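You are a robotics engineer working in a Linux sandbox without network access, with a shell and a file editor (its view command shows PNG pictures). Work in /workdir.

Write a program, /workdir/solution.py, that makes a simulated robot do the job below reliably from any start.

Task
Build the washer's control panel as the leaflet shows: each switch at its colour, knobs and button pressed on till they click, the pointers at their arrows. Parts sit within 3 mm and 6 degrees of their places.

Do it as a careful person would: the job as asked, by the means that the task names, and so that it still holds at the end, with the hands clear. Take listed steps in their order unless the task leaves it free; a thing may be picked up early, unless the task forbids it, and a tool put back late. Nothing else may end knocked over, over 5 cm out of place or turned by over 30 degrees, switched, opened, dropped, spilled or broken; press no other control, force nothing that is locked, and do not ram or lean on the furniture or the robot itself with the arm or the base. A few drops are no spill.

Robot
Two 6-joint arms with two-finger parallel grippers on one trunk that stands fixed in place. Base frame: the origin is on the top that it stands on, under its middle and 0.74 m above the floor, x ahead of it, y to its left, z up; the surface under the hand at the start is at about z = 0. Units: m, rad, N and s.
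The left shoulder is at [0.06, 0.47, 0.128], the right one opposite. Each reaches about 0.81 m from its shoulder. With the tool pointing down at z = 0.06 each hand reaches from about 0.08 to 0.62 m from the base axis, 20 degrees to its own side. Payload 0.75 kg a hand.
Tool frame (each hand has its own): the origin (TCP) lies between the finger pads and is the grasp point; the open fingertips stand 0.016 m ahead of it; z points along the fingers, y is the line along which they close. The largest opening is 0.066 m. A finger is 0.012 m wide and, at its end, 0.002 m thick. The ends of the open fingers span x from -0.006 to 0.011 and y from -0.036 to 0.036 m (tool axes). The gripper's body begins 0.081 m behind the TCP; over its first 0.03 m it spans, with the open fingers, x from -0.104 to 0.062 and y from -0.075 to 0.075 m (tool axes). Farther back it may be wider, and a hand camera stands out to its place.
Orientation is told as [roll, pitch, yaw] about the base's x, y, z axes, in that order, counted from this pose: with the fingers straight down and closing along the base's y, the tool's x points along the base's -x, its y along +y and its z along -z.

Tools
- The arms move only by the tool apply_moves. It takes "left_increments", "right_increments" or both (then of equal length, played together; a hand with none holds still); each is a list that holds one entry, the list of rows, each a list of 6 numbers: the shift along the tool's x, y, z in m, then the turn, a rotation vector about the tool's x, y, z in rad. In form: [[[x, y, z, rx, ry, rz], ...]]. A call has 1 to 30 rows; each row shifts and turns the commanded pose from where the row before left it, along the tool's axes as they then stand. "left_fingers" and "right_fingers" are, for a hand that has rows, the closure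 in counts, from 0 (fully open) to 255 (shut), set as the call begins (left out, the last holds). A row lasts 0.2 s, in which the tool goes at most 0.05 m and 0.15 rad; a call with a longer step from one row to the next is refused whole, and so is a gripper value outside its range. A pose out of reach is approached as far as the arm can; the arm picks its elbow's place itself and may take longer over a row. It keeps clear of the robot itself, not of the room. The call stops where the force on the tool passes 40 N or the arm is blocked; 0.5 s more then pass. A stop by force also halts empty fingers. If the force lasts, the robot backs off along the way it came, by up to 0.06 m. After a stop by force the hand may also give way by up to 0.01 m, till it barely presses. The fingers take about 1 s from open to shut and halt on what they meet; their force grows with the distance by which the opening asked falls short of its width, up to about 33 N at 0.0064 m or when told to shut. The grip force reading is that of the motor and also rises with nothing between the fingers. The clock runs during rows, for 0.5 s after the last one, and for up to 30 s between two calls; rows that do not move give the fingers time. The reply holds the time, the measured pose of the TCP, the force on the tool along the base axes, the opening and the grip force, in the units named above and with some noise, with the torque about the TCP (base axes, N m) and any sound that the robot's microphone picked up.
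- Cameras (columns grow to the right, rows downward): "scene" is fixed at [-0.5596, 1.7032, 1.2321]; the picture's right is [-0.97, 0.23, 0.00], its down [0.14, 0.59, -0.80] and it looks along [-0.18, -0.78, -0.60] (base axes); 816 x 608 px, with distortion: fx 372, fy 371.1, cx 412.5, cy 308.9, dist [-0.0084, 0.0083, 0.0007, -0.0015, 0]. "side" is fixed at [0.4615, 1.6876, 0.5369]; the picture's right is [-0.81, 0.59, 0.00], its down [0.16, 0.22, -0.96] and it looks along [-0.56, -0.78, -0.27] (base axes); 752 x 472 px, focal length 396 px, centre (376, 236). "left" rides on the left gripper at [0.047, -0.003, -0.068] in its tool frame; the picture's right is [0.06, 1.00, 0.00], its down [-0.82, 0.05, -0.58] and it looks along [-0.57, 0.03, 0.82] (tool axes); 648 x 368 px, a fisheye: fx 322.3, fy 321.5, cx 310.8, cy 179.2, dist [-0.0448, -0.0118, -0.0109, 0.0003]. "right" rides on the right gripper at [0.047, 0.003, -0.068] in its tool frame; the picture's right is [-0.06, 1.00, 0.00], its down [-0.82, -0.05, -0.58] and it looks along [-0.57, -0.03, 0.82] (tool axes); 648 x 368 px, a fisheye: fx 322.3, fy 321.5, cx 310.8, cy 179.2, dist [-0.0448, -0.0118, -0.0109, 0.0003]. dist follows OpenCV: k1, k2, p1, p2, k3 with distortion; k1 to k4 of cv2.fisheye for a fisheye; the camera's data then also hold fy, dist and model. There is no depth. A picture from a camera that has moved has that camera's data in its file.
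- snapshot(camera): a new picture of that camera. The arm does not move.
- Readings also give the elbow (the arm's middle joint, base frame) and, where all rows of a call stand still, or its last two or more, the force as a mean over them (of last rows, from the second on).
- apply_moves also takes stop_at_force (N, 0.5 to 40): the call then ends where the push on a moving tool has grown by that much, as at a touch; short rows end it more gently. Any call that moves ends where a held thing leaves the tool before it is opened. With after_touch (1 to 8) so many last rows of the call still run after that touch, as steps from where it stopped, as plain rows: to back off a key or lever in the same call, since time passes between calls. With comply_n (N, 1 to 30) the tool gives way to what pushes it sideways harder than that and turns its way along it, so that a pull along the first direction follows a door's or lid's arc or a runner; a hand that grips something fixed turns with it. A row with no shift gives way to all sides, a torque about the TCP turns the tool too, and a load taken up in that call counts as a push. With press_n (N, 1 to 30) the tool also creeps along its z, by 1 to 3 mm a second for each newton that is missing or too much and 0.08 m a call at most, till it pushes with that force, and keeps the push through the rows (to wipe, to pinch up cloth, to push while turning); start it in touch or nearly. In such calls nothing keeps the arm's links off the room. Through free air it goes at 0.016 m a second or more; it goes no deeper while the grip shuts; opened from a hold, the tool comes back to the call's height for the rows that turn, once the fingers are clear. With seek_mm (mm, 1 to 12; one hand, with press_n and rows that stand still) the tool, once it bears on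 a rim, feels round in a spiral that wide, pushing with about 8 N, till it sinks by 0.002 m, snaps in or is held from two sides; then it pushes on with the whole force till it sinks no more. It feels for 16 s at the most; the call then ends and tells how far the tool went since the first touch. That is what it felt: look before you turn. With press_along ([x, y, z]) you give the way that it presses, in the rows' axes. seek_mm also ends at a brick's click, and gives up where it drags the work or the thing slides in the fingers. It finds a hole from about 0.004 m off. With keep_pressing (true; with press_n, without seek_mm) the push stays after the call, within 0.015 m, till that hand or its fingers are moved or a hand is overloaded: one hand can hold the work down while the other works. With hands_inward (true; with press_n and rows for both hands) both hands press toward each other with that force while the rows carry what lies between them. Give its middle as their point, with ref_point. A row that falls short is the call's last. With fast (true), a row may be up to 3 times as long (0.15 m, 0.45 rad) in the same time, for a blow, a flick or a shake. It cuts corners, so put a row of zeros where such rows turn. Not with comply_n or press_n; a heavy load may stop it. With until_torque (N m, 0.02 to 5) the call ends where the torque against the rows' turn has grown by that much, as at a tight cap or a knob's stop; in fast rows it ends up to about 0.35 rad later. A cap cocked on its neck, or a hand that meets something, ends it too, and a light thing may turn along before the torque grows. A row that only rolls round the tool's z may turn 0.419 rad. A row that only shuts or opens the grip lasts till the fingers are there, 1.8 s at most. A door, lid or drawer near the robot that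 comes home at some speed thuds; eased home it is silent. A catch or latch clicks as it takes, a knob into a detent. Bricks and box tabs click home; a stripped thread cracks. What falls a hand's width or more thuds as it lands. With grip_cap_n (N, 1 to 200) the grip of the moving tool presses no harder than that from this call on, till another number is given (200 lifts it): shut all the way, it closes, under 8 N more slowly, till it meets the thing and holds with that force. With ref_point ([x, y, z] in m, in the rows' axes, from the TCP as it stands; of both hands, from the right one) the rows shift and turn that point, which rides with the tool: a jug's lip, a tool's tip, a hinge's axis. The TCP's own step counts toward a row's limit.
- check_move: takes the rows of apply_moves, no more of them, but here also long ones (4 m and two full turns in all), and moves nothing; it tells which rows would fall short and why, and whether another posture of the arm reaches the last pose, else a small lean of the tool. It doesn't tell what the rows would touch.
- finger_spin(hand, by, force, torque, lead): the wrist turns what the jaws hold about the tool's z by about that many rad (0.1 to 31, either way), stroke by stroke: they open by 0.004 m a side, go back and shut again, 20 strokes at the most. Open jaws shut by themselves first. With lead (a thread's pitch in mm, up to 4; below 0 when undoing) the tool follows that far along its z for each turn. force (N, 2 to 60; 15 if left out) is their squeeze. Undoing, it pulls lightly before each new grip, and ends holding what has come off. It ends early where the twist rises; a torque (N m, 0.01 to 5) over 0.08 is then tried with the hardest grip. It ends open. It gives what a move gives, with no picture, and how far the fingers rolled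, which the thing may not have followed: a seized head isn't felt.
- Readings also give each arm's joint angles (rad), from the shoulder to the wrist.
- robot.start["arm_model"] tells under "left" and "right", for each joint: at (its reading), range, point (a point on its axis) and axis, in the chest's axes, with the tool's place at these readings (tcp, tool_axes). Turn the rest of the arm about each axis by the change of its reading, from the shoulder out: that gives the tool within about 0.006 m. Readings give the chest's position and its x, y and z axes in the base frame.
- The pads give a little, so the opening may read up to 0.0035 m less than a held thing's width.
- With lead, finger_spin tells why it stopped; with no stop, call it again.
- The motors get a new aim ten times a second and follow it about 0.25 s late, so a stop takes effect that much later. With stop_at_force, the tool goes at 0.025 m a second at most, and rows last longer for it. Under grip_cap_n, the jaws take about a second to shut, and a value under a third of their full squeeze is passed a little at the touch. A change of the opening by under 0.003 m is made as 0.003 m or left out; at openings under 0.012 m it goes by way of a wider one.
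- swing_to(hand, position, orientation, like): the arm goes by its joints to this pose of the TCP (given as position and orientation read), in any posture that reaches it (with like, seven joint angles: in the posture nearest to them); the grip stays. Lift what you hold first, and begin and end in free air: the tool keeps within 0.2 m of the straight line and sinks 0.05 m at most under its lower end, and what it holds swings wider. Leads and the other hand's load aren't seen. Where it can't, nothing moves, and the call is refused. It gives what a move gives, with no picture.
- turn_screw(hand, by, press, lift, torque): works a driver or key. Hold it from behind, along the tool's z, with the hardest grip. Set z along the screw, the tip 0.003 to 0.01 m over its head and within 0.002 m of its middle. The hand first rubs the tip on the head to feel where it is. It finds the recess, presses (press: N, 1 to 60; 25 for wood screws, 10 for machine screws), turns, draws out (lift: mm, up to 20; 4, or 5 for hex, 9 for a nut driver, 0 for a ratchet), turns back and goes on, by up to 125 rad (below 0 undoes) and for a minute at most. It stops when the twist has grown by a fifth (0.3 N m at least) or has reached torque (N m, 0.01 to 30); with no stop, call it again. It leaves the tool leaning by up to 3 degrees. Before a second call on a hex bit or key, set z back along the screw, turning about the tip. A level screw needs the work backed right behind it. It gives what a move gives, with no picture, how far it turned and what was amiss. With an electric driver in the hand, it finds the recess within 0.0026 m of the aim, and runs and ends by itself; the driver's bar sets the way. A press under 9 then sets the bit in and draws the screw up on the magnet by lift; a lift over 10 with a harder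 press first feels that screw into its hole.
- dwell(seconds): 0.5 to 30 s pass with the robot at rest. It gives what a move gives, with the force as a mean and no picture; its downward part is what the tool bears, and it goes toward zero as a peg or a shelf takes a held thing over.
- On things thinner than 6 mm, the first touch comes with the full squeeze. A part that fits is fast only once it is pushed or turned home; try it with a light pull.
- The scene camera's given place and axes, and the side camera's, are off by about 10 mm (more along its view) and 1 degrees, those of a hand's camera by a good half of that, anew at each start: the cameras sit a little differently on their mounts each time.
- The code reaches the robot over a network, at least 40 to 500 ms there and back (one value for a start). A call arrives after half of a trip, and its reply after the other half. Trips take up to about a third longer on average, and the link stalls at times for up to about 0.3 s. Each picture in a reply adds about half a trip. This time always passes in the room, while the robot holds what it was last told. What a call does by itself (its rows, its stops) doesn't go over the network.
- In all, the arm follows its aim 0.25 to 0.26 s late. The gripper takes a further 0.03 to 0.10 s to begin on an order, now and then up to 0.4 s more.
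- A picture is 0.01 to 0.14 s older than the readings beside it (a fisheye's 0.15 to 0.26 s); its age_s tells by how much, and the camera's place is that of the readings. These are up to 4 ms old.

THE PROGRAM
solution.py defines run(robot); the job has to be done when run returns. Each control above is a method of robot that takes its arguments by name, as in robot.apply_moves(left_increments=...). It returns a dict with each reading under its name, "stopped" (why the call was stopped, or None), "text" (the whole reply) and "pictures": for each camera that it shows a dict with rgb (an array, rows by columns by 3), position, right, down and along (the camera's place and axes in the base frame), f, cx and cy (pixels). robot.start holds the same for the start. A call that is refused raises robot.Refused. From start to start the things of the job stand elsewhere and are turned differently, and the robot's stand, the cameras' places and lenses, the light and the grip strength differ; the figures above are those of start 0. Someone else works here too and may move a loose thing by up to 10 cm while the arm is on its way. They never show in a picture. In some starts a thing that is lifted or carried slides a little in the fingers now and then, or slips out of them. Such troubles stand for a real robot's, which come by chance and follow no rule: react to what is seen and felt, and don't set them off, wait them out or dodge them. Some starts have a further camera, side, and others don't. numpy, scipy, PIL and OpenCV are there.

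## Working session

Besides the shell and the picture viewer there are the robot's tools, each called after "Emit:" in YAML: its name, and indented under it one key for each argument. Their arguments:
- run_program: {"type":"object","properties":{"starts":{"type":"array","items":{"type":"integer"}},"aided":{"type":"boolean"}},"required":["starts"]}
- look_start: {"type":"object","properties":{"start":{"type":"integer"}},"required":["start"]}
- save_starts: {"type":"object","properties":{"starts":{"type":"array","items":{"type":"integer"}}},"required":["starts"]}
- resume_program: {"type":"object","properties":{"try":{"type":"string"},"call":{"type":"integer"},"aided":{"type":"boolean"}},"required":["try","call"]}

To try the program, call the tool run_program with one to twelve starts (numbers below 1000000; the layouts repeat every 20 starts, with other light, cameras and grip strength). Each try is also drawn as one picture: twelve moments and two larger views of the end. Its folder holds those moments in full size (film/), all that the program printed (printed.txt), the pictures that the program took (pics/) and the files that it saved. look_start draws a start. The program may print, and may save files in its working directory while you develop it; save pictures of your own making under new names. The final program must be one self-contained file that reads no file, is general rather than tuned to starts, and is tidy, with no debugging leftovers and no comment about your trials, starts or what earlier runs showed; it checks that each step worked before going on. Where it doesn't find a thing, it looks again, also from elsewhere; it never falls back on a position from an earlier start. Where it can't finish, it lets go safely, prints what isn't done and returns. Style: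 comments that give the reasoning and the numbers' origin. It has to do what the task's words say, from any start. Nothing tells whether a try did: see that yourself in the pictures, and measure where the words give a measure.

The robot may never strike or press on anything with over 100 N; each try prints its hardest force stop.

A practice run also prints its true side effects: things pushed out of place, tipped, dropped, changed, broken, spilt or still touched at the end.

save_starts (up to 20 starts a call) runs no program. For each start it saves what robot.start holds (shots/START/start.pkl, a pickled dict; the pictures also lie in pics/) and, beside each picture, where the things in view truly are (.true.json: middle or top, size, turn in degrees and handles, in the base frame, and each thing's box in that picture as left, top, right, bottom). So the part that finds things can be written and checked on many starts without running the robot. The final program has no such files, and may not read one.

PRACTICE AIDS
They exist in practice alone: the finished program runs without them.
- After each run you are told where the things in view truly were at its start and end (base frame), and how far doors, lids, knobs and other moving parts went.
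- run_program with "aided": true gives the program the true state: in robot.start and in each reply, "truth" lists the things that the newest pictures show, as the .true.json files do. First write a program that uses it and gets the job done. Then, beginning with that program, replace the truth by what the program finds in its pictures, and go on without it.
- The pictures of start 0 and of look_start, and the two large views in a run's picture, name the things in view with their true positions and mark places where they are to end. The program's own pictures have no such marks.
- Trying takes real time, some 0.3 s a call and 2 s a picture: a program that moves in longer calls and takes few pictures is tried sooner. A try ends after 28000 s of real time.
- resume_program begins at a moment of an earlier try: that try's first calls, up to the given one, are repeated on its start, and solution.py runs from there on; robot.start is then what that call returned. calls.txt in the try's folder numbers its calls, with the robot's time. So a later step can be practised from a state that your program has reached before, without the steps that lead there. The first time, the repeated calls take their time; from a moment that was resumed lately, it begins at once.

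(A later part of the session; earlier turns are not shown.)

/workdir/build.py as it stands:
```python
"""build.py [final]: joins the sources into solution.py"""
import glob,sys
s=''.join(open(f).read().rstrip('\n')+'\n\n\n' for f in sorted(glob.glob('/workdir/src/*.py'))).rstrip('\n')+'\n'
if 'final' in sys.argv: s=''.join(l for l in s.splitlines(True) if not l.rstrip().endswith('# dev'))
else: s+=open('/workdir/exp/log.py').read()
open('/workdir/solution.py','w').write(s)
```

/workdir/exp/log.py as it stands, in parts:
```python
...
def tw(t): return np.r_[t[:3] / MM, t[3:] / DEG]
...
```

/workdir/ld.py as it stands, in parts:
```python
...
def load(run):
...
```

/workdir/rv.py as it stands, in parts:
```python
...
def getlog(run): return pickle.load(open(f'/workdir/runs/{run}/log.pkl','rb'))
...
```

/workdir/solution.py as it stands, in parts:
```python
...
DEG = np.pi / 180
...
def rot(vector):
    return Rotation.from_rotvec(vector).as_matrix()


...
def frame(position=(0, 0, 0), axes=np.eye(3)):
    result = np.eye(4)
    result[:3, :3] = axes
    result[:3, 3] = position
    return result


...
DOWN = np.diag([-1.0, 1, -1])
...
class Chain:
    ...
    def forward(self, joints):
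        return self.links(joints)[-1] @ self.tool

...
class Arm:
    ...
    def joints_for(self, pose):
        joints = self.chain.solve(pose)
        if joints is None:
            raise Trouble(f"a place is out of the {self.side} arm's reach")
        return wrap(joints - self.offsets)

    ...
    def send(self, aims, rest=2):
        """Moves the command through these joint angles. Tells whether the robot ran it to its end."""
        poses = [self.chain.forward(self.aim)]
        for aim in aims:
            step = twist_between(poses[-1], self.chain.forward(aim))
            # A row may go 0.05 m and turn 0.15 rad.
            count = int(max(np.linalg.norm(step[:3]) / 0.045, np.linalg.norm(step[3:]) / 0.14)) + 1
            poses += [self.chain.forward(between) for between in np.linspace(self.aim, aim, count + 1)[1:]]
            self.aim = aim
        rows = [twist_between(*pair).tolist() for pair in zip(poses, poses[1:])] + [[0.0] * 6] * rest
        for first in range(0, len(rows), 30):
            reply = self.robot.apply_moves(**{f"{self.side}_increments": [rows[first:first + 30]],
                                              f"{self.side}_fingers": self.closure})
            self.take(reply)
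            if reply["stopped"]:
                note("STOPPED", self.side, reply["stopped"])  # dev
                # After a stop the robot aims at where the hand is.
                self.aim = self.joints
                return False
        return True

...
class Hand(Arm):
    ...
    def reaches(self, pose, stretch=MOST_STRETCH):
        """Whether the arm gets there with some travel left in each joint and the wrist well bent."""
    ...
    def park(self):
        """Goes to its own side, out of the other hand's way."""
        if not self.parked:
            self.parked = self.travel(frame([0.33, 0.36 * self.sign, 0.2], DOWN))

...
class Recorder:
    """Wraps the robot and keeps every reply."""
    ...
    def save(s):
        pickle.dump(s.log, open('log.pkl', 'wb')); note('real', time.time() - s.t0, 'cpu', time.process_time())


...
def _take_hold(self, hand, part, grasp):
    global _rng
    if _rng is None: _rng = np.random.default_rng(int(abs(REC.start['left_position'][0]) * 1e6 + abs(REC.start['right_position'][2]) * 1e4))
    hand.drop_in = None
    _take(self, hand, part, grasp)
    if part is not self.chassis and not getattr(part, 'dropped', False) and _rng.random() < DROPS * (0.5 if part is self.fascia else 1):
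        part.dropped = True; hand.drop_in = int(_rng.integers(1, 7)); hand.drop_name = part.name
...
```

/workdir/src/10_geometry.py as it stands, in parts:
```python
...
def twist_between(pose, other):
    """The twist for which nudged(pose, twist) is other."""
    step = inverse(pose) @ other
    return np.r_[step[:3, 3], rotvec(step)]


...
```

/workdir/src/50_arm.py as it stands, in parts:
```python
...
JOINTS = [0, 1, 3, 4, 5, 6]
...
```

```bash
cd /workdir; for s in 141 143 152 157; do echo "== $s"; awk '/TIPPED/{f=1} f' runs/010_start$s/notes.txt | grep  "TIPPED\|RIGHTED\|GAVE\|TROUBLE\|hover\|searched.* w0\|STOPOVER\|closed\|STOPPED" | uniq | sed 's/cost.tilt.gap.rolls.stretch//; s/  */ /g' | awk '/TIPPED/{f=1} /RIGHTED|GAVE/{print; f=0} f' | cut -c1-140; done
```

```text
== 141
[74 211] TIPPED green switch
[77 218] searched green switch w0.73 n68 [272 231 13] -9 err [ 17.1 22.1 9.2 113.4 31. -116.7] tilt90
[77 218] grasp FOR STOPOVER green switch 8.84 [-0.5 -0.5] -1.90 [0.6 0.6] [332.1 474.6] [388.4 140.7 14.8] 89.52 89.52
[81 232] hover green switch w0.69 n90 [273 231 14] -7 err [ 16.8 21.2 9.6 113.2 29.9 -115.4] tilt90
[81 232] grasp FOR STOPOVER green switch 12.62 [ 29.7 -45. ] -1.95 [0.4 1.9] [413. 369.2] [397. 140.2 6.7] 89.76 15.00
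[86 244] hover green switch w0.77 n84 [272 231 14] -7 err [ 17. 21.3 9.8 112.7 29.2 -115.7] tilt90
[86 244] grasp FOR STOPOVER green switch 10.58 [-19.2 35. ] -1.93 [-2.7 -1.6] [383.6 386.6] [393.4 140.4 10. ] 89.26 35.00
[91 261] hover green switch w0.76 n106 [272 231 13] -6 err [ 17.1 21.6 9.1 111.7 27.7 -115.8] tilt90
[91 261] grasp FOR STOPOVER green switch 8.92 [-1.5 -1.5] -1.94 [0.7 0.7] [336.1 478.3] [388.4 140.7 14.2] 88.45 88.45
[96 279] hover green switch w0.75 n98 [272 231 13] -5 err [ 16.9 21.1 9.4 113. 27.3 -114.3] tilt90
[96 279] TROUBLE green switch the left hand can't get at the green switch
[104 297] searched green switch w0.60 n58 [272 231 14] -5 err [ 17.6 21.4 10.3 113.2 27.2 -114.3] tilt90
[107 304] grasp FOR STOPOVER green switch 10.71 [-19.8 35. ] -1.98 [-2.7 -1.6] [388.1 390.7] [393.4 140.4 9.8] 89.79 35.00
[111 317] hover green switch w0.74 n98 [272 231 13] -5 err [ 17.4 21.3 9.4 112.2 26.2 -114.9] tilt90
[111 317] TROUBLE green switch the left hand can't get at the green switch
[119 338] searched green switch w0.63 n60 [272 231 14] -5 err [ 17.5 21.4 10. 112.6 26.3 -114.6] tilt90
[122 345] TROUBLE green switch the left hand can't get at the green switch
[130 364] searched green switch w0.64 n61 [272 232 15] -5 err [ 17.7 21.3 10.8 112.8 26.4 -114.8] tilt90
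[133 371] grasp FOR STOPOVER green switch 8.88 [10.7 10.7] -1.78 [-2.2 -2.3] [310.5 450.9] [388.4 140.8 14. ] 89.30 89.30
[137 387] hover green switch w0.67 n75 [271 231 14] -4 err [ 18.1 21.5 9.8 113.1 26.9 -113.8] tilt90
[137 387] TROUBLE green switch the left hand can't get at the green switch
[145 407] searched green switch w0.62 n60 [271 232 14] -5 err [ 18. 21.2 9.9 113.7 26.7 -114.1] tilt90
[148 415] TROUBLE green switch the left hand can't get at the green switch
[156 432] searched green switch w0.61 n59 [272 231 14] -5 err [ 17. 21.9 10. 113.6 27.1 -114. ] tilt90
[159 440] grasp FOR STOPOVER green switch 9.18 [9.9 9.9] -1.95 [-2.2 -2.3] [312.6 452.6] [388.4 140.7 14.2] 90.14 90.14
[163 455] hover green switch w0.66 n85 [272 231 13] -5 err [ 17.5 21.6 9.1 113. 27.1 -114.2] tilt90
[163 455] TROUBLE green switch the left hand can't get at the green switch
[171 475] searched green switch w0.63 n61 [272 232 14] -5 err [ 17.9 21.2 9.6 113.4 27. -114.3] tilt90
[180 499] hover blue switch w0.79 n76 [421 394 5] -83 err [ 1.9 -1.5 0.8 -0.1 -0. -0.1] tilt0
[187 517] closed 22.70 [ 1.6 -0.6 -0.2 -0.4 -0.2 -0.2]
[194 540] TIPPED blue switch
[199 555] searched blue switch w0.71 n68 [417 366 17] -96 err [ -24.5 0. 13.1 -112.5 -27.1 -112.8] tilt90
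[199 555] grasp FOR STOPOVER blue switch 6.99 [ 40. -35.] 17.62 [0.9 2.4] [376.5 558.2] [399.7 137. 7.6] 89.98 15.00
[205 573] hover blue switch w0.69 n89 [418 366 18] -97 err [ -24. 0. 14.5 -112.6 -26.8 -113.6] tilt90
[212 591] closed 23.00 [ 0.1 -1. -0.3 0.3 -0.8 -0.1]
[241 654] searched blue switch w0.67 n64 [401 139 1] -97 err [ 2.8 -2.7 1.5 0.1 -0. -0.8] tilt0
[241 654] RIGHTED blue switch
[257 697] TIPPED red switch
[260 704] searched red switch w0.68 n64 [320 347 16] -122 err [ -22.9 -2.8 12.4 -109.7 -29.9 -111. ] tilt90
[260 704] grasp FOR STOPOVER red switch 3.39 [-39.4 35. ] 8.95 [-2.5 -0.8] [339.6 341.7] [318.4 297.4 7.6] 89.42 15.00
[264 717] hover red switch w0.83 n98 [319 347 18] -122 err [ -23.3 -3. 14. -110.6 -30.3 -110.4] tilt90
[271 735] closed 23.00 [-0.9 0.3 1.2 -0.3 -0.1 0.3]
[296 787] searched red switch w0.83 n77 [321 298 4] -123 err [ 3.8 -0. 0.1 0.4 -0.2 0.2] tilt0
[296 787] RIGHTED red switch
[313 845] TIPPED small knob
[316 852] searched small knob w0.61 n51 [ 299 -257 18] -48 err [-1. 6.1 16.4 90.1 -0.4 0.7] tilt90
[316 852] grasp FOR STOPOVER small knob 6.07 [ 9.7 -45.3] 2.22 [-2.5 2.7] [290.5 469.8] [ 360.4 -214.3 12.3] 90.11 35.00
[320 866] hover small knob w0.56 n67 [ 299 -257 20] -48 err [-1. 6.5 17.8 90.6 -0.1 0.5] tilt90
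[327 883] closed 27.80 [-1.3 -0.1 3. 0.4 -0.1 -0.1]
[351 938] searched small knob w0.58 n71 [ 360 -217 2] 6 err [-3.4 -2.3 -1.6 -0.1 0.5 -0.9] tilt0
[351 938] RIGHTED small knob
[367 984] TIPPED large knob
[370 990] searched large knob w0.79 n41 [337 -89 18] 146 err [ 3.4 -1.8 18.3 -169.7 -49.6 -4.2] tilt180
[370 990] grasp FOR STOPOVER large knob 4.68 [-45.9 30. ] 4.20 [-2. -0.8] [409.1 373.4] [ 356.1 -291. 25.3] 175.86 100.00
[374 1008] hover large knob w0.64 n72 [337 -88 20] 150 err [ 3. -3.3 20. -170.5 -56.8 -0.4] tilt180
[374 1008] grasp FOR STOPOVER large knob 4.96 [-39.6 39.9] 3.53 [-1.8 -0.7] [425.7 374.3] [ 355.5 -291.3 25.3] 179.64 100.00
[379 1022] hover large knob w0.63 n69 [336 -88 19] -36 err [ 2.8 -3.6 19.5 -167.1 -66.4 0.3] tilt180
[386 1039] closed 35.40 [-0.2 -0.3 -0.4 0. 0.3 0.5]
[414 1096] searched large knob w0.66 n46 [ 358 -285 23] 28 err [ 4.5 -10.5 24.7 0. -127.5 -126.9] tilt90
[414 1096] grasp FOR STOPOVER large knob 3.26 [-38.7 35.4] 8.31 [-2. -0.7] [413.6 411.3] [ 358.8 -297.7 8.8] 90.26 15.00
[418 1107] hover large knob w0.63 n115 [ 358 -284 23] -177 err [ 4.2 -11.2 24.8 -88.1 -20.4 -19.7] tilt90
[418 1107] grasp FOR STOPOVER large knob 3.22 [-37.2 35.7] 7.38 [-2.7 -0.8] [324.1 320.1] [ 358.8 -297.7 8.8] 89.88 15.00
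[423 1119] hover large knob w0.65 n119 [ 358 -284 23] -178 err [ 3.7 -11.4 24.5 -88.5 -19.3 -20.1] tilt90
[430 1136] closed 35.40 [ 0.2 0.6 0.9 -0.8 0.4 0.5]
[454 1186] searched large knob w0.58 n74 [ 360 -297 2] -180 err [ 3.5 1.9 -1.7 -0.1 -0.7 1.3] tilt0
[454 1186] RIGHTED large knob
[474 1244] TIPPED small knob
[481 1260] searched small knob w0.63 n48 [ 248 -310 18] -130 err [ 3.6 7.1 20.4 89.9 0.1 0.3] tilt90
[481 1260] grasp FOR STOPOVER small knob 5.32 [ 19.1 -35.5] 1.71 [-1.2 -2.2] [308. 407.9] [ 284.4 -223.7 12.3] 89.86 35.00
[485 1274] hover small knob w0.63 n61 [ 249 -311 19] -131 err [ 3.5 8.4 20.9 89.3 0.2 -1.2] tilt90
[492 1291] closed 27.80 [ 0.1 -0. 1. -0.5 -0.9 -0.6]
[517 1341] searched small knob w0.61 n75 [ 288 -223 3] -177 err [ 3.9 2.5 -1.2 0.3 -0.6 1.3] tilt0
[517 1341] RIGHTED small knob
== 143
[80 189] TIPPED green switch
[83 196] searched green switch w0.68 n70 [226 339 13] -95 err [ 22.3 4. 8.8 -120.7 13.1 120.9] tilt90
[83 196] grasp FOR STOPOVER green switch 3.47 [-39.9 35. ] 9.96 [2.7 0.8] [319.1 201.2] [240.3 343. 6.5] 89.94 15.00
[87 209] hover green switch w0.76 n114 [226 340 14] -95 err [ 22.5 3.4 10.2 -121.1 12.9 120.8] tilt90
[94 224] closed 22.80 [-0.1 -0.2 0.8 -0. -0.2 -0.2]
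[117 264] searched green switch w0.68 n62 [238 340 3] -95 err [-0.8 0.9 -0.7 0.1 0. 0.5] tilt0
[117 264] RIGHTED green switch
[134 305] TIPPED yellow switch
[137 312] searched yellow switch w0.68 n66 [259 432 17] 41 err [ 16.5 -9.9 13.3 -23.3 -88.2 -23. ] tilt90
[137 312] grasp FOR STOPOVER yellow switch 3.55 [-40.4 35. ] 6.49 [2.3 0.3] [167.2 320.7] [282.3 422. 7.6] 90.41 15.00
[141 325] hover yellow switch w0.80 n117 [260 433 18] 40 err [ 17.1 -10.7 14.1 -23.5 -88.6 -23.7] tilt90
[145 335] TROUBLE yellow switch the fingers came down on something
[153 348] searched yellow switch w0.64 n62 [259 432 18] 41 err [ 16.5 -9.6 13.9 -23. -88.3 -22.8] tilt90
[156 356] grasp FOR STOPOVER yellow switch 5.44 [ 40.5 -35. ] 2.63 [-0.8 -2.8] [167.4 317.1] [282.3 422. 7.6] 90.46 15.00
[160 366] hover yellow switch w0.64 n71 [260 432 17] 40 err [ 16.9 -10.6 12.7 -24. -88.9 -23.3] tilt90
[164 375] TROUBLE yellow switch the fingers came down on something
[172 389] searched yellow switch w0.64 n63 [260 432 16] 40 err [ 16.8 -10.5 12.5 -24.1 -89. -23.4] tilt90
[175 398] grasp FOR STOPOVER yellow switch 5.70 [-41.4 35. ] 6.19 [2.4 0.3] [165.1 321.5] [282.3 421.9 7.6] 91.36 15.00
[179 408] hover yellow switch w0.79 n117 [260 432 18] 40 err [ 16.7 -10.8 14.3 -23.8 -88.4 -23.3] tilt90
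[184 422] TROUBLE yellow switch the fingers came down on something
[192 435] searched yellow switch w0.61 n59 [259 432 18] 40 err [ 16.5 -10.2 13.8 -23.6 -88.5 -23.3] tilt90
[195 444] grasp FOR STOPOVER yellow switch 7.61 [-40.7 35. ] 6.27 [2.3 0.3] [166.7 321.3] [282.3 421.9 7.6] 90.71 15.00
[199 455] hover yellow switch w0.80 n116 [260 432 18] 40 err [ 16.8 -10.6 14.4 -23.7 -88.5 -23.4] tilt90
[203 464] TROUBLE yellow switch the fingers came down on something
[211 478] searched yellow switch w0.63 n61 [259 432 18] 40 err [ 16.7 -9.9 13.9 -23.4 -88.5 -23.1] tilt90
[214 486] grasp FOR STOPOVER yellow switch 8.04 [ 40.7 -35. ] 2.07 [-0.8 -2.8] [166.6 317.7] [282.3 421.9 7.6] 90.75 15.00
[218 497] hover yellow switch w0.66 n84 [259 432 19] 40 err [ 16.2 -10.1 15.1 -23.9 -88.3 -23.4] tilt90
[222 507] TROUBLE yellow switch the fingers came down on something
[230 520] searched yellow switch w0.64 n62 [259 432 18] 39 err [ 16.7 -10.2 14.3 -24.1 -88.4 -23.8] tilt90
[233 529] grasp FOR STOPOVER yellow switch 9.35 [ 40.7 -35. ] 2.75 [-0.8 -2.8] [164.5 318.8] [282.3 421.9 7.6] 90.72 15.00
[237 540] hover yellow switch w0.59 n66 [260 433 17] 40 err [ 17.1 -10.7 13.3 -23.9 -88.7 -23.4] tilt90
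[241 549] TROUBLE yellow switch the fingers came down on something
[249 563] searched yellow switch w0.66 n63 [259 432 17] 40 err [ 16.8 -10.4 13.2 -23.7 -89. -23.3] tilt90
[256 580] hover red switch w0.83 n111 [339 362 4] 12 err [ 1.1 0.9 -0.4 0.2 0.6 0.9] tilt0
[263 595] closed 22.80 [ 1.4 -1.8 1.1 -0.8 -0.2 0. ]
[268 610] TIPPED red switch
[271 616] searched red switch w0.75 n76 [329 342 17] -143 err [-12.8 -10.1 13.4 -87.3 -56.3 -87.2] tilt90
[271 616] grasp FOR STOPOVER red switch 6.78 [-40.4 35. ] 1.56 [-2.7 -1.1] [390.8 238.4] [317.6 378.2 7.6] 90.35 15.00
[275 629] hover red switch w0.83 n121 [328 341 18] -143 err [-13.5 -10.5 13.8 -87.5 -55.7 -86.9] tilt90
[282 643] closed 22.80 [-0.2 0.1 1.5 -0.4 0.3 0. ]
[307 687] searched red switch w0.79 n82 [320 377 4] -145 err [-1.1 0.2 0.1 -0. 0.2 0.7] tilt0
[307 687] RIGHTED red switch
[351 795] TIPPED small knob
[354 800] searched small knob w0.70 n51 [405 -23 19] 109 err [ 1.8 -2.2 19. -126.3 -127.3 0.3] tilt180
[354 800] TROUBLE small knob the right hand can't get at the small knob
[362 819] searched small knob w0.67 n49 [405 -22 18] 68 err [ 3. -2.2 17.9 -126.8 -127. -0.1] tilt180
[365 825] TROUBLE small knob the right hand can't get at the small knob
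[373 844] searched small knob w0.70 n52 [405 -21 17] -10 err [ 3.4 -2.6 17.1 -128.5 -125.6 -0.5] tilt180
[376 850] grasp FOR STOPOVER small knob 9.25 [-39.6 40. ] 0.55 [1.8 0.3] [529.7 478.2] [ 409.6 -422.1 21.4] 179.58 100.00
[382 877] hover small knob w0.73 n82 [405 -22 18] 34 err [ 3. -2.5 17.7 -130.6 -122.7 -0.5] tilt180
[389 891] closed 27.90 [-0.8 -0.4 -0.6 -0.1 0. 0.3]
[417 936] searched small knob w0.64 n57 [ 415 -419 11] 85 err [ 3.1 -15.4 13.9 -89.7 6.2 6. ] tilt90
[417 936] grasp FOR STOPOVER small knob 5.98 [ 29.6 -45.1] 2.85 [-1.7 2.9] [272.8 474.8] [ 402.2 -418.6 7.8] 89.91 15.00
[422 951] hover small knob w0.63 n65 [ 415 -419 12] 85 err [ 3.7 -15.5 15.3 -89.5 5.3 6.4] tilt90
[429 964] closed 27.90 [-0.3 0. -0.1 -0.1 0.6 0. ]
[458 1019] searched small knob w0.60 n78 [ 402 -420 -1] 133 err [-3.3 -5.3 -0.6 0.4 0.2 -0.7] tilt0
[458 1019] RIGHTED small knob
[475 1066] TIPPED small knob
[488 1092] searched small knob w0.67 n61 [ 211 -118 18] 65 err [ 3.7 11.9 19.1 81.8 -47.5 48. ] tilt90
[488 1092] grasp FOR STOPOVER small knob 5.64 [ 29.9 -45.3] 2.78 [1.7 2.2] [316.3 345.7] [ 317.4 -180.2 7.8] 90.85 15.00
[493 1107] hover small knob w0.73 n70 [ 212 -119 18] 64 err [ 4.5 11. 19.4 81.4 -47. 47.7] tilt90
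[500 1121] closed 27.60 [-0.3 -0.8 0.4 -0.6 -0.1 -0.3]
[526 1167] searched small knob w0.51 n67 [ 318 -181 2] 155 err [-2.6 -3.8 -1.7 0.2 -0.4 0.7] tilt0
[526 1167] RIGHTED small knob
[542 1210] TIPPED small knob
[545 1216] searched small knob w0.73 n37 [ 300 -161 21] 164 err [ 1. -3.7 17. 132.3 -102.3 9.1] tilt180
[545 1216] TROUBLE small knob the right hand can't get at the small knob
[553 1237] searched small knob w0.70 n32 [ 301 -160 18] -172 err [ 1. -4.7 13.9 150.8 -75. 13. ] tilt180
[556 1243] TROUBLE small knob the right hand can't get at the small knob
[564 1262] searched small knob w0.73 n33 [ 301 -160 17] -172 err [ 1.5 -5. 13.3 150.9 -74.8 13. ] tilt180
[567 1268] TROUBLE small knob the right hand can't get at the small knob
[575 1288] searched small knob w0.73 n33 [ 301 -160 17] -171 err [ 1.2 -5.3 12.7 151.4 -74. 13.1] tilt180
[578 1294] TROUBLE small knob the right hand can't get at the small knob
[586 1315] searched small knob w0.73 n33 [ 302 -160 16] -171 err [ 1.4 -5.6 12.1 151.6 -73.8 13.1] tilt180
[589 1321] TROUBLE small knob the right hand can't get at the small knob
[597 1340] searched small knob w0.73 n34 [ 301 -160 17] -170 err [ 1.5 -5.4 12.6 152.4 -72.3 13.3] tilt180
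[600 1346] TROUBLE small knob the right hand can't get at the small knob
[608 1364] searched small knob w0.73 n34 [ 302 -160 17] -169 err [ 1.1 -5.3 12.8 152.9 -71.4 13.4] tilt180
== 152
[85 243] TIPPED green switch
[88 250] searched green switch w0.63 n61 [180 257 16] 22 err [ -2.8 26.8 16.5 79.5 53. -51.1] tilt90
[88 250] TROUBLE green switch the left hand can't get at the green switch
[96 265] searched green switch w0.55 n60 [180 258 15] 20 err [ -2.2 26.9 15.1 79.9 52.2 -52.1] tilt90
[99 273] TROUBLE green switch the left hand can't get at the green switch
[107 290] searched green switch w0.57 n62 [180 257 14] 22 err [ -2.9 26.7 14.1 79.2 52.8 -51.2] tilt90
[110 299] TROUBLE green switch the left hand can't get at the green switch
[118 316] searched green switch w0.53 n58 [180 257 14] 22 err [ -2.8 26.6 13.5 79. 52.7 -51.3] tilt90
[121 324] TROUBLE green switch the left hand can't get at the green switch
[129 341] searched green switch w0.55 n60 [181 257 14] 20 err [ -2.7 26.4 13.7 80. 51.6 -52.9] tilt90
[132 350] TROUBLE green switch the left hand can't get at the green switch
[140 368] searched green switch w0.54 n60 [181 257 14] 19 err [ -2.6 26.5 13.6 80.1 51.3 -53.4] tilt90
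[143 376] TROUBLE green switch the left hand can't get at the green switch
[151 393] searched green switch w0.58 n62 [181 257 13] 20 err [ -3.1 26.6 13.3 79. 52.1 -52.5] tilt90
[158 412] hover red switch w0.87 n115 [338 374 3] 34 err [ 1. 4.6 -1.2 0.1 0.3 -0. ] tilt0
[165 430] closed 23.00 [ 0.8 0.4 0.2 -0.2 0.1 -0. ]
[170 444] TIPPED red switch
[173 451] searched red switch w0.70 n65 [344 391 18] 59 err [ -21.7 -4.1 14.2 -113. -25.4 -113.1] tilt90
[173 451] grasp FOR STOPOVER red switch 3.39 [-39.9 35. ] 14.08 [2.3 1. ] [295.5 344.7] [281.6 182.6 7.6] 89.91 15.00
[177 465] hover red switch w0.83 n122 [346 390 18] 59 err [ -22.4 -2.7 13.8 -113.6 -25.8 -112.5] tilt90
[184 483] closed 23.60 [0.2 0.2 1.1 0.3 0.3 0. ]
[210 536] searched red switch w0.69 n64 [280 180 1] 60 err [ 3.3 1.6 1.5 -0.4 0.3 0.4] tilt0
[210 536] RIGHTED red switch
[227 582] GAVE UP yellow switch Trouble('the fingers came down on something')
[277 711] TIPPED small knob
[280 718] searched small knob w0.62 n45 [ 252 -196 19] -108 err [-3.6 11.1 19.9 89.8 1.7 1.9] tilt90
[280 718] grasp FOR STOPOVER small knob 3.54 [ 39.8 -35. ] 5.47 [-0.8 -2.8] [326.7 417.5] [ 362.5 -420.8 7.8] 89.79 15.00
[284 731] hover small knob w0.73 n89 [ 253 -197 17] -108 err [-3.2 12.4 17.9 89.9 -0.5 1.4] tilt90
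[291 748] closed 28.10 [-0.8 0.7 1.6 -0. 0.3 0. ]
[318 804] searched small knob w0.55 n69 [ 362 -423 1] -48 err [-0. 5.7 0.6 -0.1 -0.3 1.3] tilt0
[318 804] RIGHTED small knob
[335 859] TIPPED large knob
[338 866] searched large knob w0.58 n74 [ 344 -199 2] 76 err [ 4.1 -1.8 -2.4 0.4 0.3 -0. ] tilt0
[342 884] hover large knob w0.74 n137 [ 344 -199 3] 76 err [ 4.1 -1.7 -0.7 0.4 0.1 0.1] tilt0
[349 900] closed 36.00 [ 0.4 -0.5 0.4 0.4 -0.2 0.2]
[373 945] searched large knob w0.59 n75 [ 345 -198 2] 76 err [ 4.6 -1.9 -2.3 0.6 -0.8 -0.1] tilt0
[373 945] RIGHTED large knob
[389 992] TIPPED small knob
[398 1014] searched small knob w0.57 n43 [306 -97 18] -43 err [ -0. -13.4 17.3 2.4 127.3 126.4] tilt90
[398 1014] grasp FOR STOPOVER small knob 4.15 [-19.8 35.4] 2.17 [-0.2 -0.3] [369.9 319.1] [ 243.9 -415.8 12.3] 90.41 35.00
[402 1025] hover small knob w0.67 n106 [306 -97 17] -144 err [ 0.1 -13.5 15.9 -74.6 59.9 60.8] tilt90
[402 1025] grasp FOR STOPOVER small knob 12.62 [ 29.6 -45. ] -1.75 [-2.5 2.8] [341. 256.7] [ 239.8 -417.4 7.8] 89.67 15.00
[408 1046] hover small knob w0.66 n63 [306 -98 17] -145 err [ -0.2 -12.9 16.4 -73. 59.6 60.3] tilt90
[415 1062] closed 27.70 [ 1.1 -0.1 0.5 0.8 0.9 0.9]
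[442 1123] searched small knob w0.57 n54 [ 241 -418 2] -94 err [-4.3 4.2 1.6 -0. -0. 0.7] tilt0
[442 1123] RIGHTED small knob
== 157
[77 202] TIPPED green switch
[80 209] searched green switch w0.63 n57 [257 355 12] 61 err [-13.2 20.9 8.3 29.8 86.2 -30.2] tilt90
[80 209] grasp FOR STOPOVER green switch 7.23 [-39.8 35. ] 6.14 [-2.6 -1. ] [270.7 557.9] [398.6 97.4 6.5] 89.78 15.00
[84 220] hover green switch w0.66 n92 [256 353 12] 61 err [-15. 22.5 8.2 32.3 86.3 -30.8] tilt90
[91 237] closed 22.90 [-0.7 0.5 -0.4 -0.1 0.4 -0.2]
[120 290] searched green switch w0.73 n65 [398 98 1] -120 err [ 2.1 0. 1. 0. -0.7 -0.3] tilt0
[120 290] RIGHTED green switch
[136 329] TIPPED red switch
[139 335] searched red switch w0.69 n62 [335 400 16] -98 err [ 16.9 -9.4 12. -23.7 -87.4 -23.9] tilt90
[139 335] grasp FOR STOPOVER red switch 3.77 [ 29.7 -45. ] 6.56 [0.8 2.5] [304.4 337.5] [319.6 377. 7.6] 89.68 15.00
[143 348] hover red switch w0.72 n77 [335 396 16] -99 err [ 19.9 -10.9 11.6 -24.9 -88.5 -24.3] tilt90
[150 364] closed 22.90 [-0.5 0.3 1.2 -0.4 0. -0.2]
[175 411] searched red switch w0.78 n69 [318 378 3] -98 err [ 1.2 1.8 -1.4 0. -0.1 -0.3] tilt0
[175 411] RIGHTED red switch
[191 450] TIPPED yellow switch
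[194 457] searched yellow switch w0.66 n60 [227 437 17] 100 err [ -21.1 3.7 12.8 -116.1 -20.9 -115.9] tilt90
[194 457] grasp FOR STOPOVER yellow switch 3.49 [-40. 35.] 18.63 [2.7 0.7] [265.9 185.5] [239.5 423. 7.6] 90.05 15.00
[198 471] hover yellow switch w0.80 n90 [229 437 17] 101 err [ -21.3 6.1 13.3 -116.2 -20.8 -115. ] tilt90
[205 490] closed 22.90 [-0.1 0.7 0.4 -0. -0.1 0.1]
[225 527] searched yellow switch w0.80 n73 [224 413 2] 99 err [-0.5 -1.4 -1.5 -0.3 0.2 -0.2] tilt0
[225 527] RIGHTED yellow switch
[265 624] TIPPED small knob
[268 630] searched small knob w0.64 n45 [ 472 -160 19] 102 err [ 0.7 7.4 17.6 16.4 -119.3 116.1] tilt90
[268 630] grasp FOR STOPOVER small knob 5.92 [ 30.5 -45.3] 3.05 [-2.3 2.9] [409.6 472.1] [ 402.3 -418.8 7.8] 91.40 15.00
[274 646] hover small knob w0.70 n54 [ 470 -161 20] 102 err [ 0.4 5.5 18.6 17.3 -118.6 117. ] tilt90
[281 661] closed 27.90 [-1.4 -0.7 0.3 -0.2 0.1 -0. ]
[310 724] searched small knob w0.59 n74 [ 408 -417 2] -37 err [-4.1 -4.6 1.8 -0.3 -0.1 0.3] tilt0
[310 724] RIGHTED small knob
[328 774] TIPPED button
[335 789] searched button w0.48 n15 [ 299 -277 5] 0 err [-5. -1.1 0.6 -0.1 -0. 24.1] tilt180
[335 789] grasp FOR STOPOVER button 0.59 [17.1 17. ] 6.23 [-1. -1.] [334.9 445.4] [ 360. -180. 4.] 0.13 0.00
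[339 812] hover button w0.85 n60 [ 299 -279 18] -5 err [ -3.8 -3.2 14.2 -175.6 -37.3 0.1] tilt180
[339 812] TROUBLE button the right hand can't get at the button
[347 835] searched button w0.79 n40 [ 301 -278 14] 42 err [ -3.3 -1.1 9.8 170.4 36.3 5.6] tilt180
[350 842] TROUBLE button the right hand can't get at the button
[358 864] searched button w0.79 n41 [ 300 -278 14] -126 err [ -3.4 -1.6 9.6 -163.9 -50.9 -14.4] tilt180
[361 871] TROUBLE button the right hand can't get at the button
[369 893] searched button w0.78 n40 [ 301 -278 12] -125 err [ -3. -1. 7.6 -163.4 -51.5 -14.8] tilt180
[372 900] TROUBLE button the right hand can't get at the button
[380 921] searched button w0.78 n40 [ 301 -278 12] -126 err [ -3.2 -1.1 7.7 -163.6 -50.9 -14.8] tilt180
[383 928] TROUBLE button the right hand can't get at the button
[391 949] searched button w0.77 n39 [ 301 -277 12] -126 err [ -2.7 -0.6 7.7 -163.9 -49.6 -15.1] tilt180
[394 956] TROUBLE button the right hand can't get at the button
[402 978] searched button w0.77 n40 [ 300 -278 13] -127 err [ -3.3 -1.5 8.9 -164.1 -48.9 -15.2] tilt180
[411 1004] hover small knob w0.75 n113 [ 217 -171 3] -65 err [-0.3 -3.2 -1.2 -0. -0.3 0.3] tilt0
[418 1019] closed 27.50 [-0.4 -0. 1.4 0. 0.4 -0.4]
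[424 1037] TIPPED small knob
[433 1056] searched small knob w0.76 n60 [ 187 -121 17] -101 err [ -0.9 -11.7 14.6 -89.5 -5.6 -6.8] tilt90
[433 1056] grasp FOR STOPOVER small knob 9.99 [-39.2 35.1] -0.75 [-2.6 -1.4] [421.8 333. ] [ 357.4 -179.9 7.8] 89.60 15.00
[437 1068] hover small knob w0.64 n114 [ 186 -121 17] -103 err [ -0.5 -12.5 15.2 -89.2 -6.3 -8.6] tilt90
[444 1084] closed 27.50 [ 0.6 0.2 0.3 -0. 0.1 0.4]
[468 1129] searched small knob w0.51 n66 [ 359 -177 3] -100 err [ 1.7 -2. -0.7 -0.4 0. 0.7] tilt0
[468 1129] RIGHTED small knob
```

```bash
cd /workdir && awk '/RIGHTED red/{f=1} f' runs/010_start152/notes.txt | head -8 | cut -c1-200; cat > b10.py <<'E'
from rv import *
L=getlog(sys.argv[1])
for i in range(int(sys.argv[2]),int(sys.argv[3])+1):
    l=L[i]; r=l['r']
    if 'goal' in l:
        side,pose,tool,step,free,learned=l['goal']
        print(i,'t%.0f'%r['time_s'],'goal',pose[:3,3]*1e3,'miss',(tool-pose)[:3,3]*1e3,tw(twist_between(pose,tool))[3:],'F',r[side+'_wrist_force'],'q',np.array(r[side+'_joint angles'])[JOINTS],'w',r[side+'_gripper_width'])
    else: print(i,l['name'],[(t['name'],t['centre']) for t in (r.get('truth') or []) if len(sys.argv)>4 and sys.argv[4] in t['name']] if l['name']=='snap' else '')
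    x=[ln for ln in r.get('text','').split('\n') if ':' not in ln or 'short' in ln or 'note' in ln or 'stop' in ln]
    if x and l['name']!='snap': print('    ',x)
E
python3 b10.py 010_start152 211 227 yellow; python3 b10.py 010_start143 138 146 yellow
```

```text
[210 536] RIGHTED red switch
[210 536] grasp yellow switch cost/tilt/gap/rolls/stretch 1.74 [0.1 0. ] 3.50 [-1.1  1.4] [217.1 507.7]
[214 547] hover yellow switch [243 429   5] -75 err [53.1 10.   0.6 -0.2  0.1  0.5] tilt0
[218 555] searched yellow switch w0.77 n67 [218 481   4] -75 err [-4.3 -2.2 -0.2 -0.4  0.6  0.9] tilt0
[218 555] grasp yellow switch cost/tilt/gap/rolls/stretch 1.85 [-0.6  0. ] 3.50 [ 1.7 -1.8] [190.  506.6]
[222 569] hover yellow switch w0.79 n106 [217 481   4] -76 err [-4.1 -3.   0.2 -0.2  0.7  0.3] tilt0
[227 582] GAVE UP yellow switch Trouble('the fingers came down on something')
[232 592] plan 0.00 [('left', array([132.5,  27. ,  26. ]), array([  34.9, -130.4]))]
211 apply_moves 
212 t546 goal [244.45 425.7  105.  ] miss [-1.61  1.04  0.38] [-0.12 -0.01  0.06] F [9.2, -4.1, 2.5] q [ 0.24 -0.49  2.46  0.    1.16 -1.11] w 0.066
213 t547 goal [244.45 425.7   82.07] miss [-1.92 -2.25 -0.53] [ 0.22 -0.16 -0.33] F [0.3, 1.3, 6.3] q [ 0.26 -0.45  2.51  0.01  1.06 -1.1 ] w 0.066
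214 snap [('yellow switch', [0.226, 0.479, 0.026])]
215 apply_moves 
216 t552 goal [242.02 423.54 105.  ] miss [-0.64 -0.09 -0.7 ] [-0.07  0.01 -0.41] F [2.4, 1.1, -6.9] q [ 0.26 -0.49  2.46  0.01  1.16 -1.09] w 0.066
217 t555 goal [204.14 437.5  151.75] miss [ 1.03 -0.4   0.9 ] [0.15 0.16 0.33] F [-7.5, 0.6, -3.5] q [ 0.23 -0.43  2.29  0.    1.61 -0.04] w 0.066
218 snap [('yellow switch', [0.226, 0.479, 0.026])]
219 apply_moves 
220 t567 goal [217.41 483.86 105.  ] miss [ 0.9  -1.55  0.99] [ 0.15  0.27 -0.02] F [8.9, -0.7, 2.3] q [-0.06 -0.61  2.53 -0.    1.21  1.73] w 0.066
221 t569 goal [217.41 483.86  81.31] miss [-1.05 -1.57  0.87] [-0.12 -0.03 -0.06] F [-0.2, 1.7, 5.7] q [-0.05 -0.57  2.59 -0.01  1.11  1.74] w 0.066
222 snap [('yellow switch', [0.226, 0.479, 0.026])]
223 apply_moves 
224 t577 goal [216.46 483.59  56.74] miss [ 1.57 -1.31  0.15] [-0.21  0.17 -0.09] F [0.1, 0.3, 6.2] q [-0.06 -0.5   2.65 -0.01  0.98  1.73] w 0.036
225 t579 goal [216.56 483.57  46.75] miss [-0.47  0.1  -1.46] [ 0.04 -0.01 -0.32] F [-0.4, 1.5, 3.7] q [-0.06 -0.47  2.68 -0.02  0.93  1.74] w 0.036
226 t581 goal [216.53 483.57  38.75] miss [-0.34 -0.01  2.84] [-0.28 -0.06  0.03] F [-0.4, -0.8, 5.4] q [-0.05 -0.46  2.68 -0.02  0.91  1.74] w 0.036
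227 t582 goal [216.56 483.57  34.25] miss [-0.17 -0.4   4.82] [ 0.01 -0.02  0.02] F [-0.3, 0.1, 6.4] q [-0.05 -0.45  2.69 -0.02  0.9   1.74] w 0.036
     ["left hand out of reach, approached as far as the arm can: row 3 (row 3: the arm would meet the robot's body; short by 0.004 m and 0.0 rad)"]
138 apply_moves 
139 t323 goal [235.16 412.1  105.  ] miss [0.45 0.44 0.53] [-0.06  0.32  0.1 ] F [3.8, -7.2, 1.4] q [ 1.07 -0.5   2.64 -0.72  1.26  2.01] w 0.066
140 t325 goal [235.16 412.1   72.  ] miss [ 0.8   0.69 -0.78] [ 0.21 -0.22 -0.15] F [1.5, -0.7, 6.6] q [ 1.08 -0.39  2.72 -0.78  1.13  2.16] w 0.066
141 snap [('yellow switch', [0.239, 0.422, 0.018])]
142 apply_moves 
143 t331 goal [245.85 420.82  52.38] miss [ 0.66  1.52 -0.14] [-0.12 -0.09 -0.3 ] F [-1.6, -2.2, 6.7] q [ 0.99 -0.32  2.75 -0.86  1.02  2.2 ] w 0.036
144 t333 goal [245.9  420.88  42.42] miss [1.03 0.55 1.79] [ 0.08 -0.3   0.01] F [-1.8, -1.9, 6.8] q [ 0.99 -0.28  2.77 -0.89  0.98  2.24] w 0.036
145 t335 goal [245.91 420.9   34.43] miss [ 1.03 -0.27  4.66] [ 0.17 -0.19  0.03] F [0.0, -1.6, 5.6] q [ 0.99 -0.26  2.77 -0.9   0.96  2.26] w 0.036
     ["left hand out of reach, approached as far as the arm can: row 4 (row 4: the arm would meet the robot's body; short by 0.004 m and 0.0 rad)"]
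146 apply_moves 
```

```bash
cd /workdir && python3 - <<'E'
import pickle,glob,collections,re
C=collections.Counter()
for f in sorted(glob.glob('runs/0[01]*/log.pkl')):
    if f<'runs/007': continue
    for i,l in enumerate(pickle.load(open(f,'rb'))):
        for ln in l['r'].get('text','').split('\n'):
            if 'out of reach' in ln: C[f[5:17],re.sub(r'row \d+|rows? [\d, -]+|short by.*','',ln)[:150]]+=1
for k,v in C.items(): print(v,k)
E
cat > exp/probe.py <<'E'


def run(robot):
    robot = Recorder(robot)
    rng = np.random.default_rng(int(abs(robot.start['left_position'][0]) * 1e6)); out = []
    hands = [Hand(robot, side) for side in ("left", "right")]
    for hand in hands: hand.park()
    for hand in hands:
        for n in range(260):
            centre = hand.chain.shoulder * [1, 1, 0] if n % 4 else np.zeros(3)
            az = rng.uniform(-95, 40) * DEG * hand.sign if n % 4 else rng.uniform(-30, 80) * DEG * hand.sign
            away = rot(Z * az) @ X
            axes = rot(Z * rng.uniform(-np.pi, np.pi)) @ rot(Y * rng.choice([0, 0, 17, -17, 25, -25, 40, -40]) * DEG) @ DOWN
            z = rng.choice([0.02, 0.03, 0.03, 0.06, 0.105, 0.16])
            poses = [frame(centre + away * r + Z * z, axes) for r in np.arange(0.3, 0.04, -0.01)]
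            if not hand.reaches(poses[0]): continue
            q = hand.joints_for(poses[0]); way = [hand.chain.forward(j) for j in np.linspace(hand.aim, q, 4)]
            allp = way[:-1] + poses
            rows = [twist_between(a, b).tolist() for a, b in zip(allp, allp[1:])]
            try: r = robot.check_move(**{hand.side + '_increments': [rows]})
            except Exception as e: out.append((hand.side, n, None, repr(e))); continue
            out.append((hand.side, n, np.array(allp[1:]), r['text']))
    pickle.dump(out, open('probe.pkl', 'wb')); robot.save(); print(len(out)); print(out[3][3]); print(out[5][3])
E
python3 build.py; cat exp/probe.py >> solution.py
```

```text
9 ('010_start143', "left hand out of reach, approached as far as the arm can:  (: the arm would meet the robot's body; ")
1 ('010_start152', "left hand out of reach, approached as far as the arm can:  (: the arm would meet the robot's body; ")
1 ('010_start157', "left hand out of reach, approached as far as the arm can:  (: the arm would meet the robot's body; ")
```

Emit:
run_program:
  starts: [141]
  aided: true

```text
start 141: the program ran to its end; ended at 207 s after 422 calls; force stops 0; side effects: none; picture: runs/011_start141/film.png
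truly, at the start (base frame, m): panel chassis middle [0.349, 0.04, 0.021], turned 167.0 degrees; blue switch middle [0.427, 0.397, 0.026], turned -83.0 degrees; red switch middle [0.337, 0.374, 0.026], turned -57.0 degrees; black switch middle [0.404, 0.323, 0.026], turned -58.0 degrees; yellow switch middle [0.282, 0.369, 0.026], turned -77.0 degrees; green switch middle [0.283, 0.227, 0.026], turned 89.0 degrees; printed fascia middle [0.448, -0.365, 0.024], turned -149.0 degrees; small knob middle [0.291, -0.094, 0.01], turned 116.0 degrees; small knob middle [0.331, -0.158, 0.014], turned 85.0 degrees; large knob middle [0.376, -0.09, 0.01], turned -136.0 degrees; small knob middle [0.435, -0.176, 0.014], turned 6.0 degrees; start button middle [0.494, -0.22, 0.012], turned -90.0 degrees; beige knob tray middle [0.382, -0.265, 0.007], turned -90.0 degrees; beige switch tray middle [0.361, 0.337, 0.006], turned -91.0 degrees; panel leaflet middle [0.642, 0.04, 0.133], turned -90.0 degrees
truly, at the end (base frame, m): panel chassis middle [0.349, 0.04, 0.021], turned 167.0 degrees; blue switch middle [0.427, 0.397, 0.026], turned -83.0 degrees; red switch middle [0.337, 0.374, 0.026], turned -57.0 degrees; black switch middle [0.404, 0.323, 0.026], turned -58.0 degrees; yellow switch middle [0.282, 0.369, 0.026], turned -77.0 degrees; green switch middle [0.283, 0.227, 0.026], turned 89.0 degrees; printed fascia middle [0.448, -0.365, 0.024], turned -149.0 degrees; small knob middle [0.291, -0.094, 0.01], turned 116.0 degrees; small knob middle [0.331, -0.158, 0.014], turned 85.0 degrees; large knob middle [0.376, -0.09, 0.01], turned -136.0 degrees; small knob middle [0.435, -0.176, 0.014], turned 6.0 degrees; start button middle [0.494, -0.22, 0.012], turned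 -90.0 degrees; beige switch tray middle [0.361, 0.337, 0.006], turned -91.0 degrees; beige knob tray middle [0.382, -0.265, 0.007], turned -90.0 degrees
420
left hand would fall short: row 18, 19, 20, 21, 22, 23, 24, 25, 26, 27, 28 (row 18: the arm would meet the robot's body; short by 0.013 m and 0.0 rad; no clear posture reaches the last pose from here)
left hand would fall short: row 18, 19, 20, 21, 22, 23, 24, 25, 26, 27, 28 (row 18: the arm would meet the robot's body; short by 0.013 m and 0.0 rad; no clear posture reaches the last pose from here)
```

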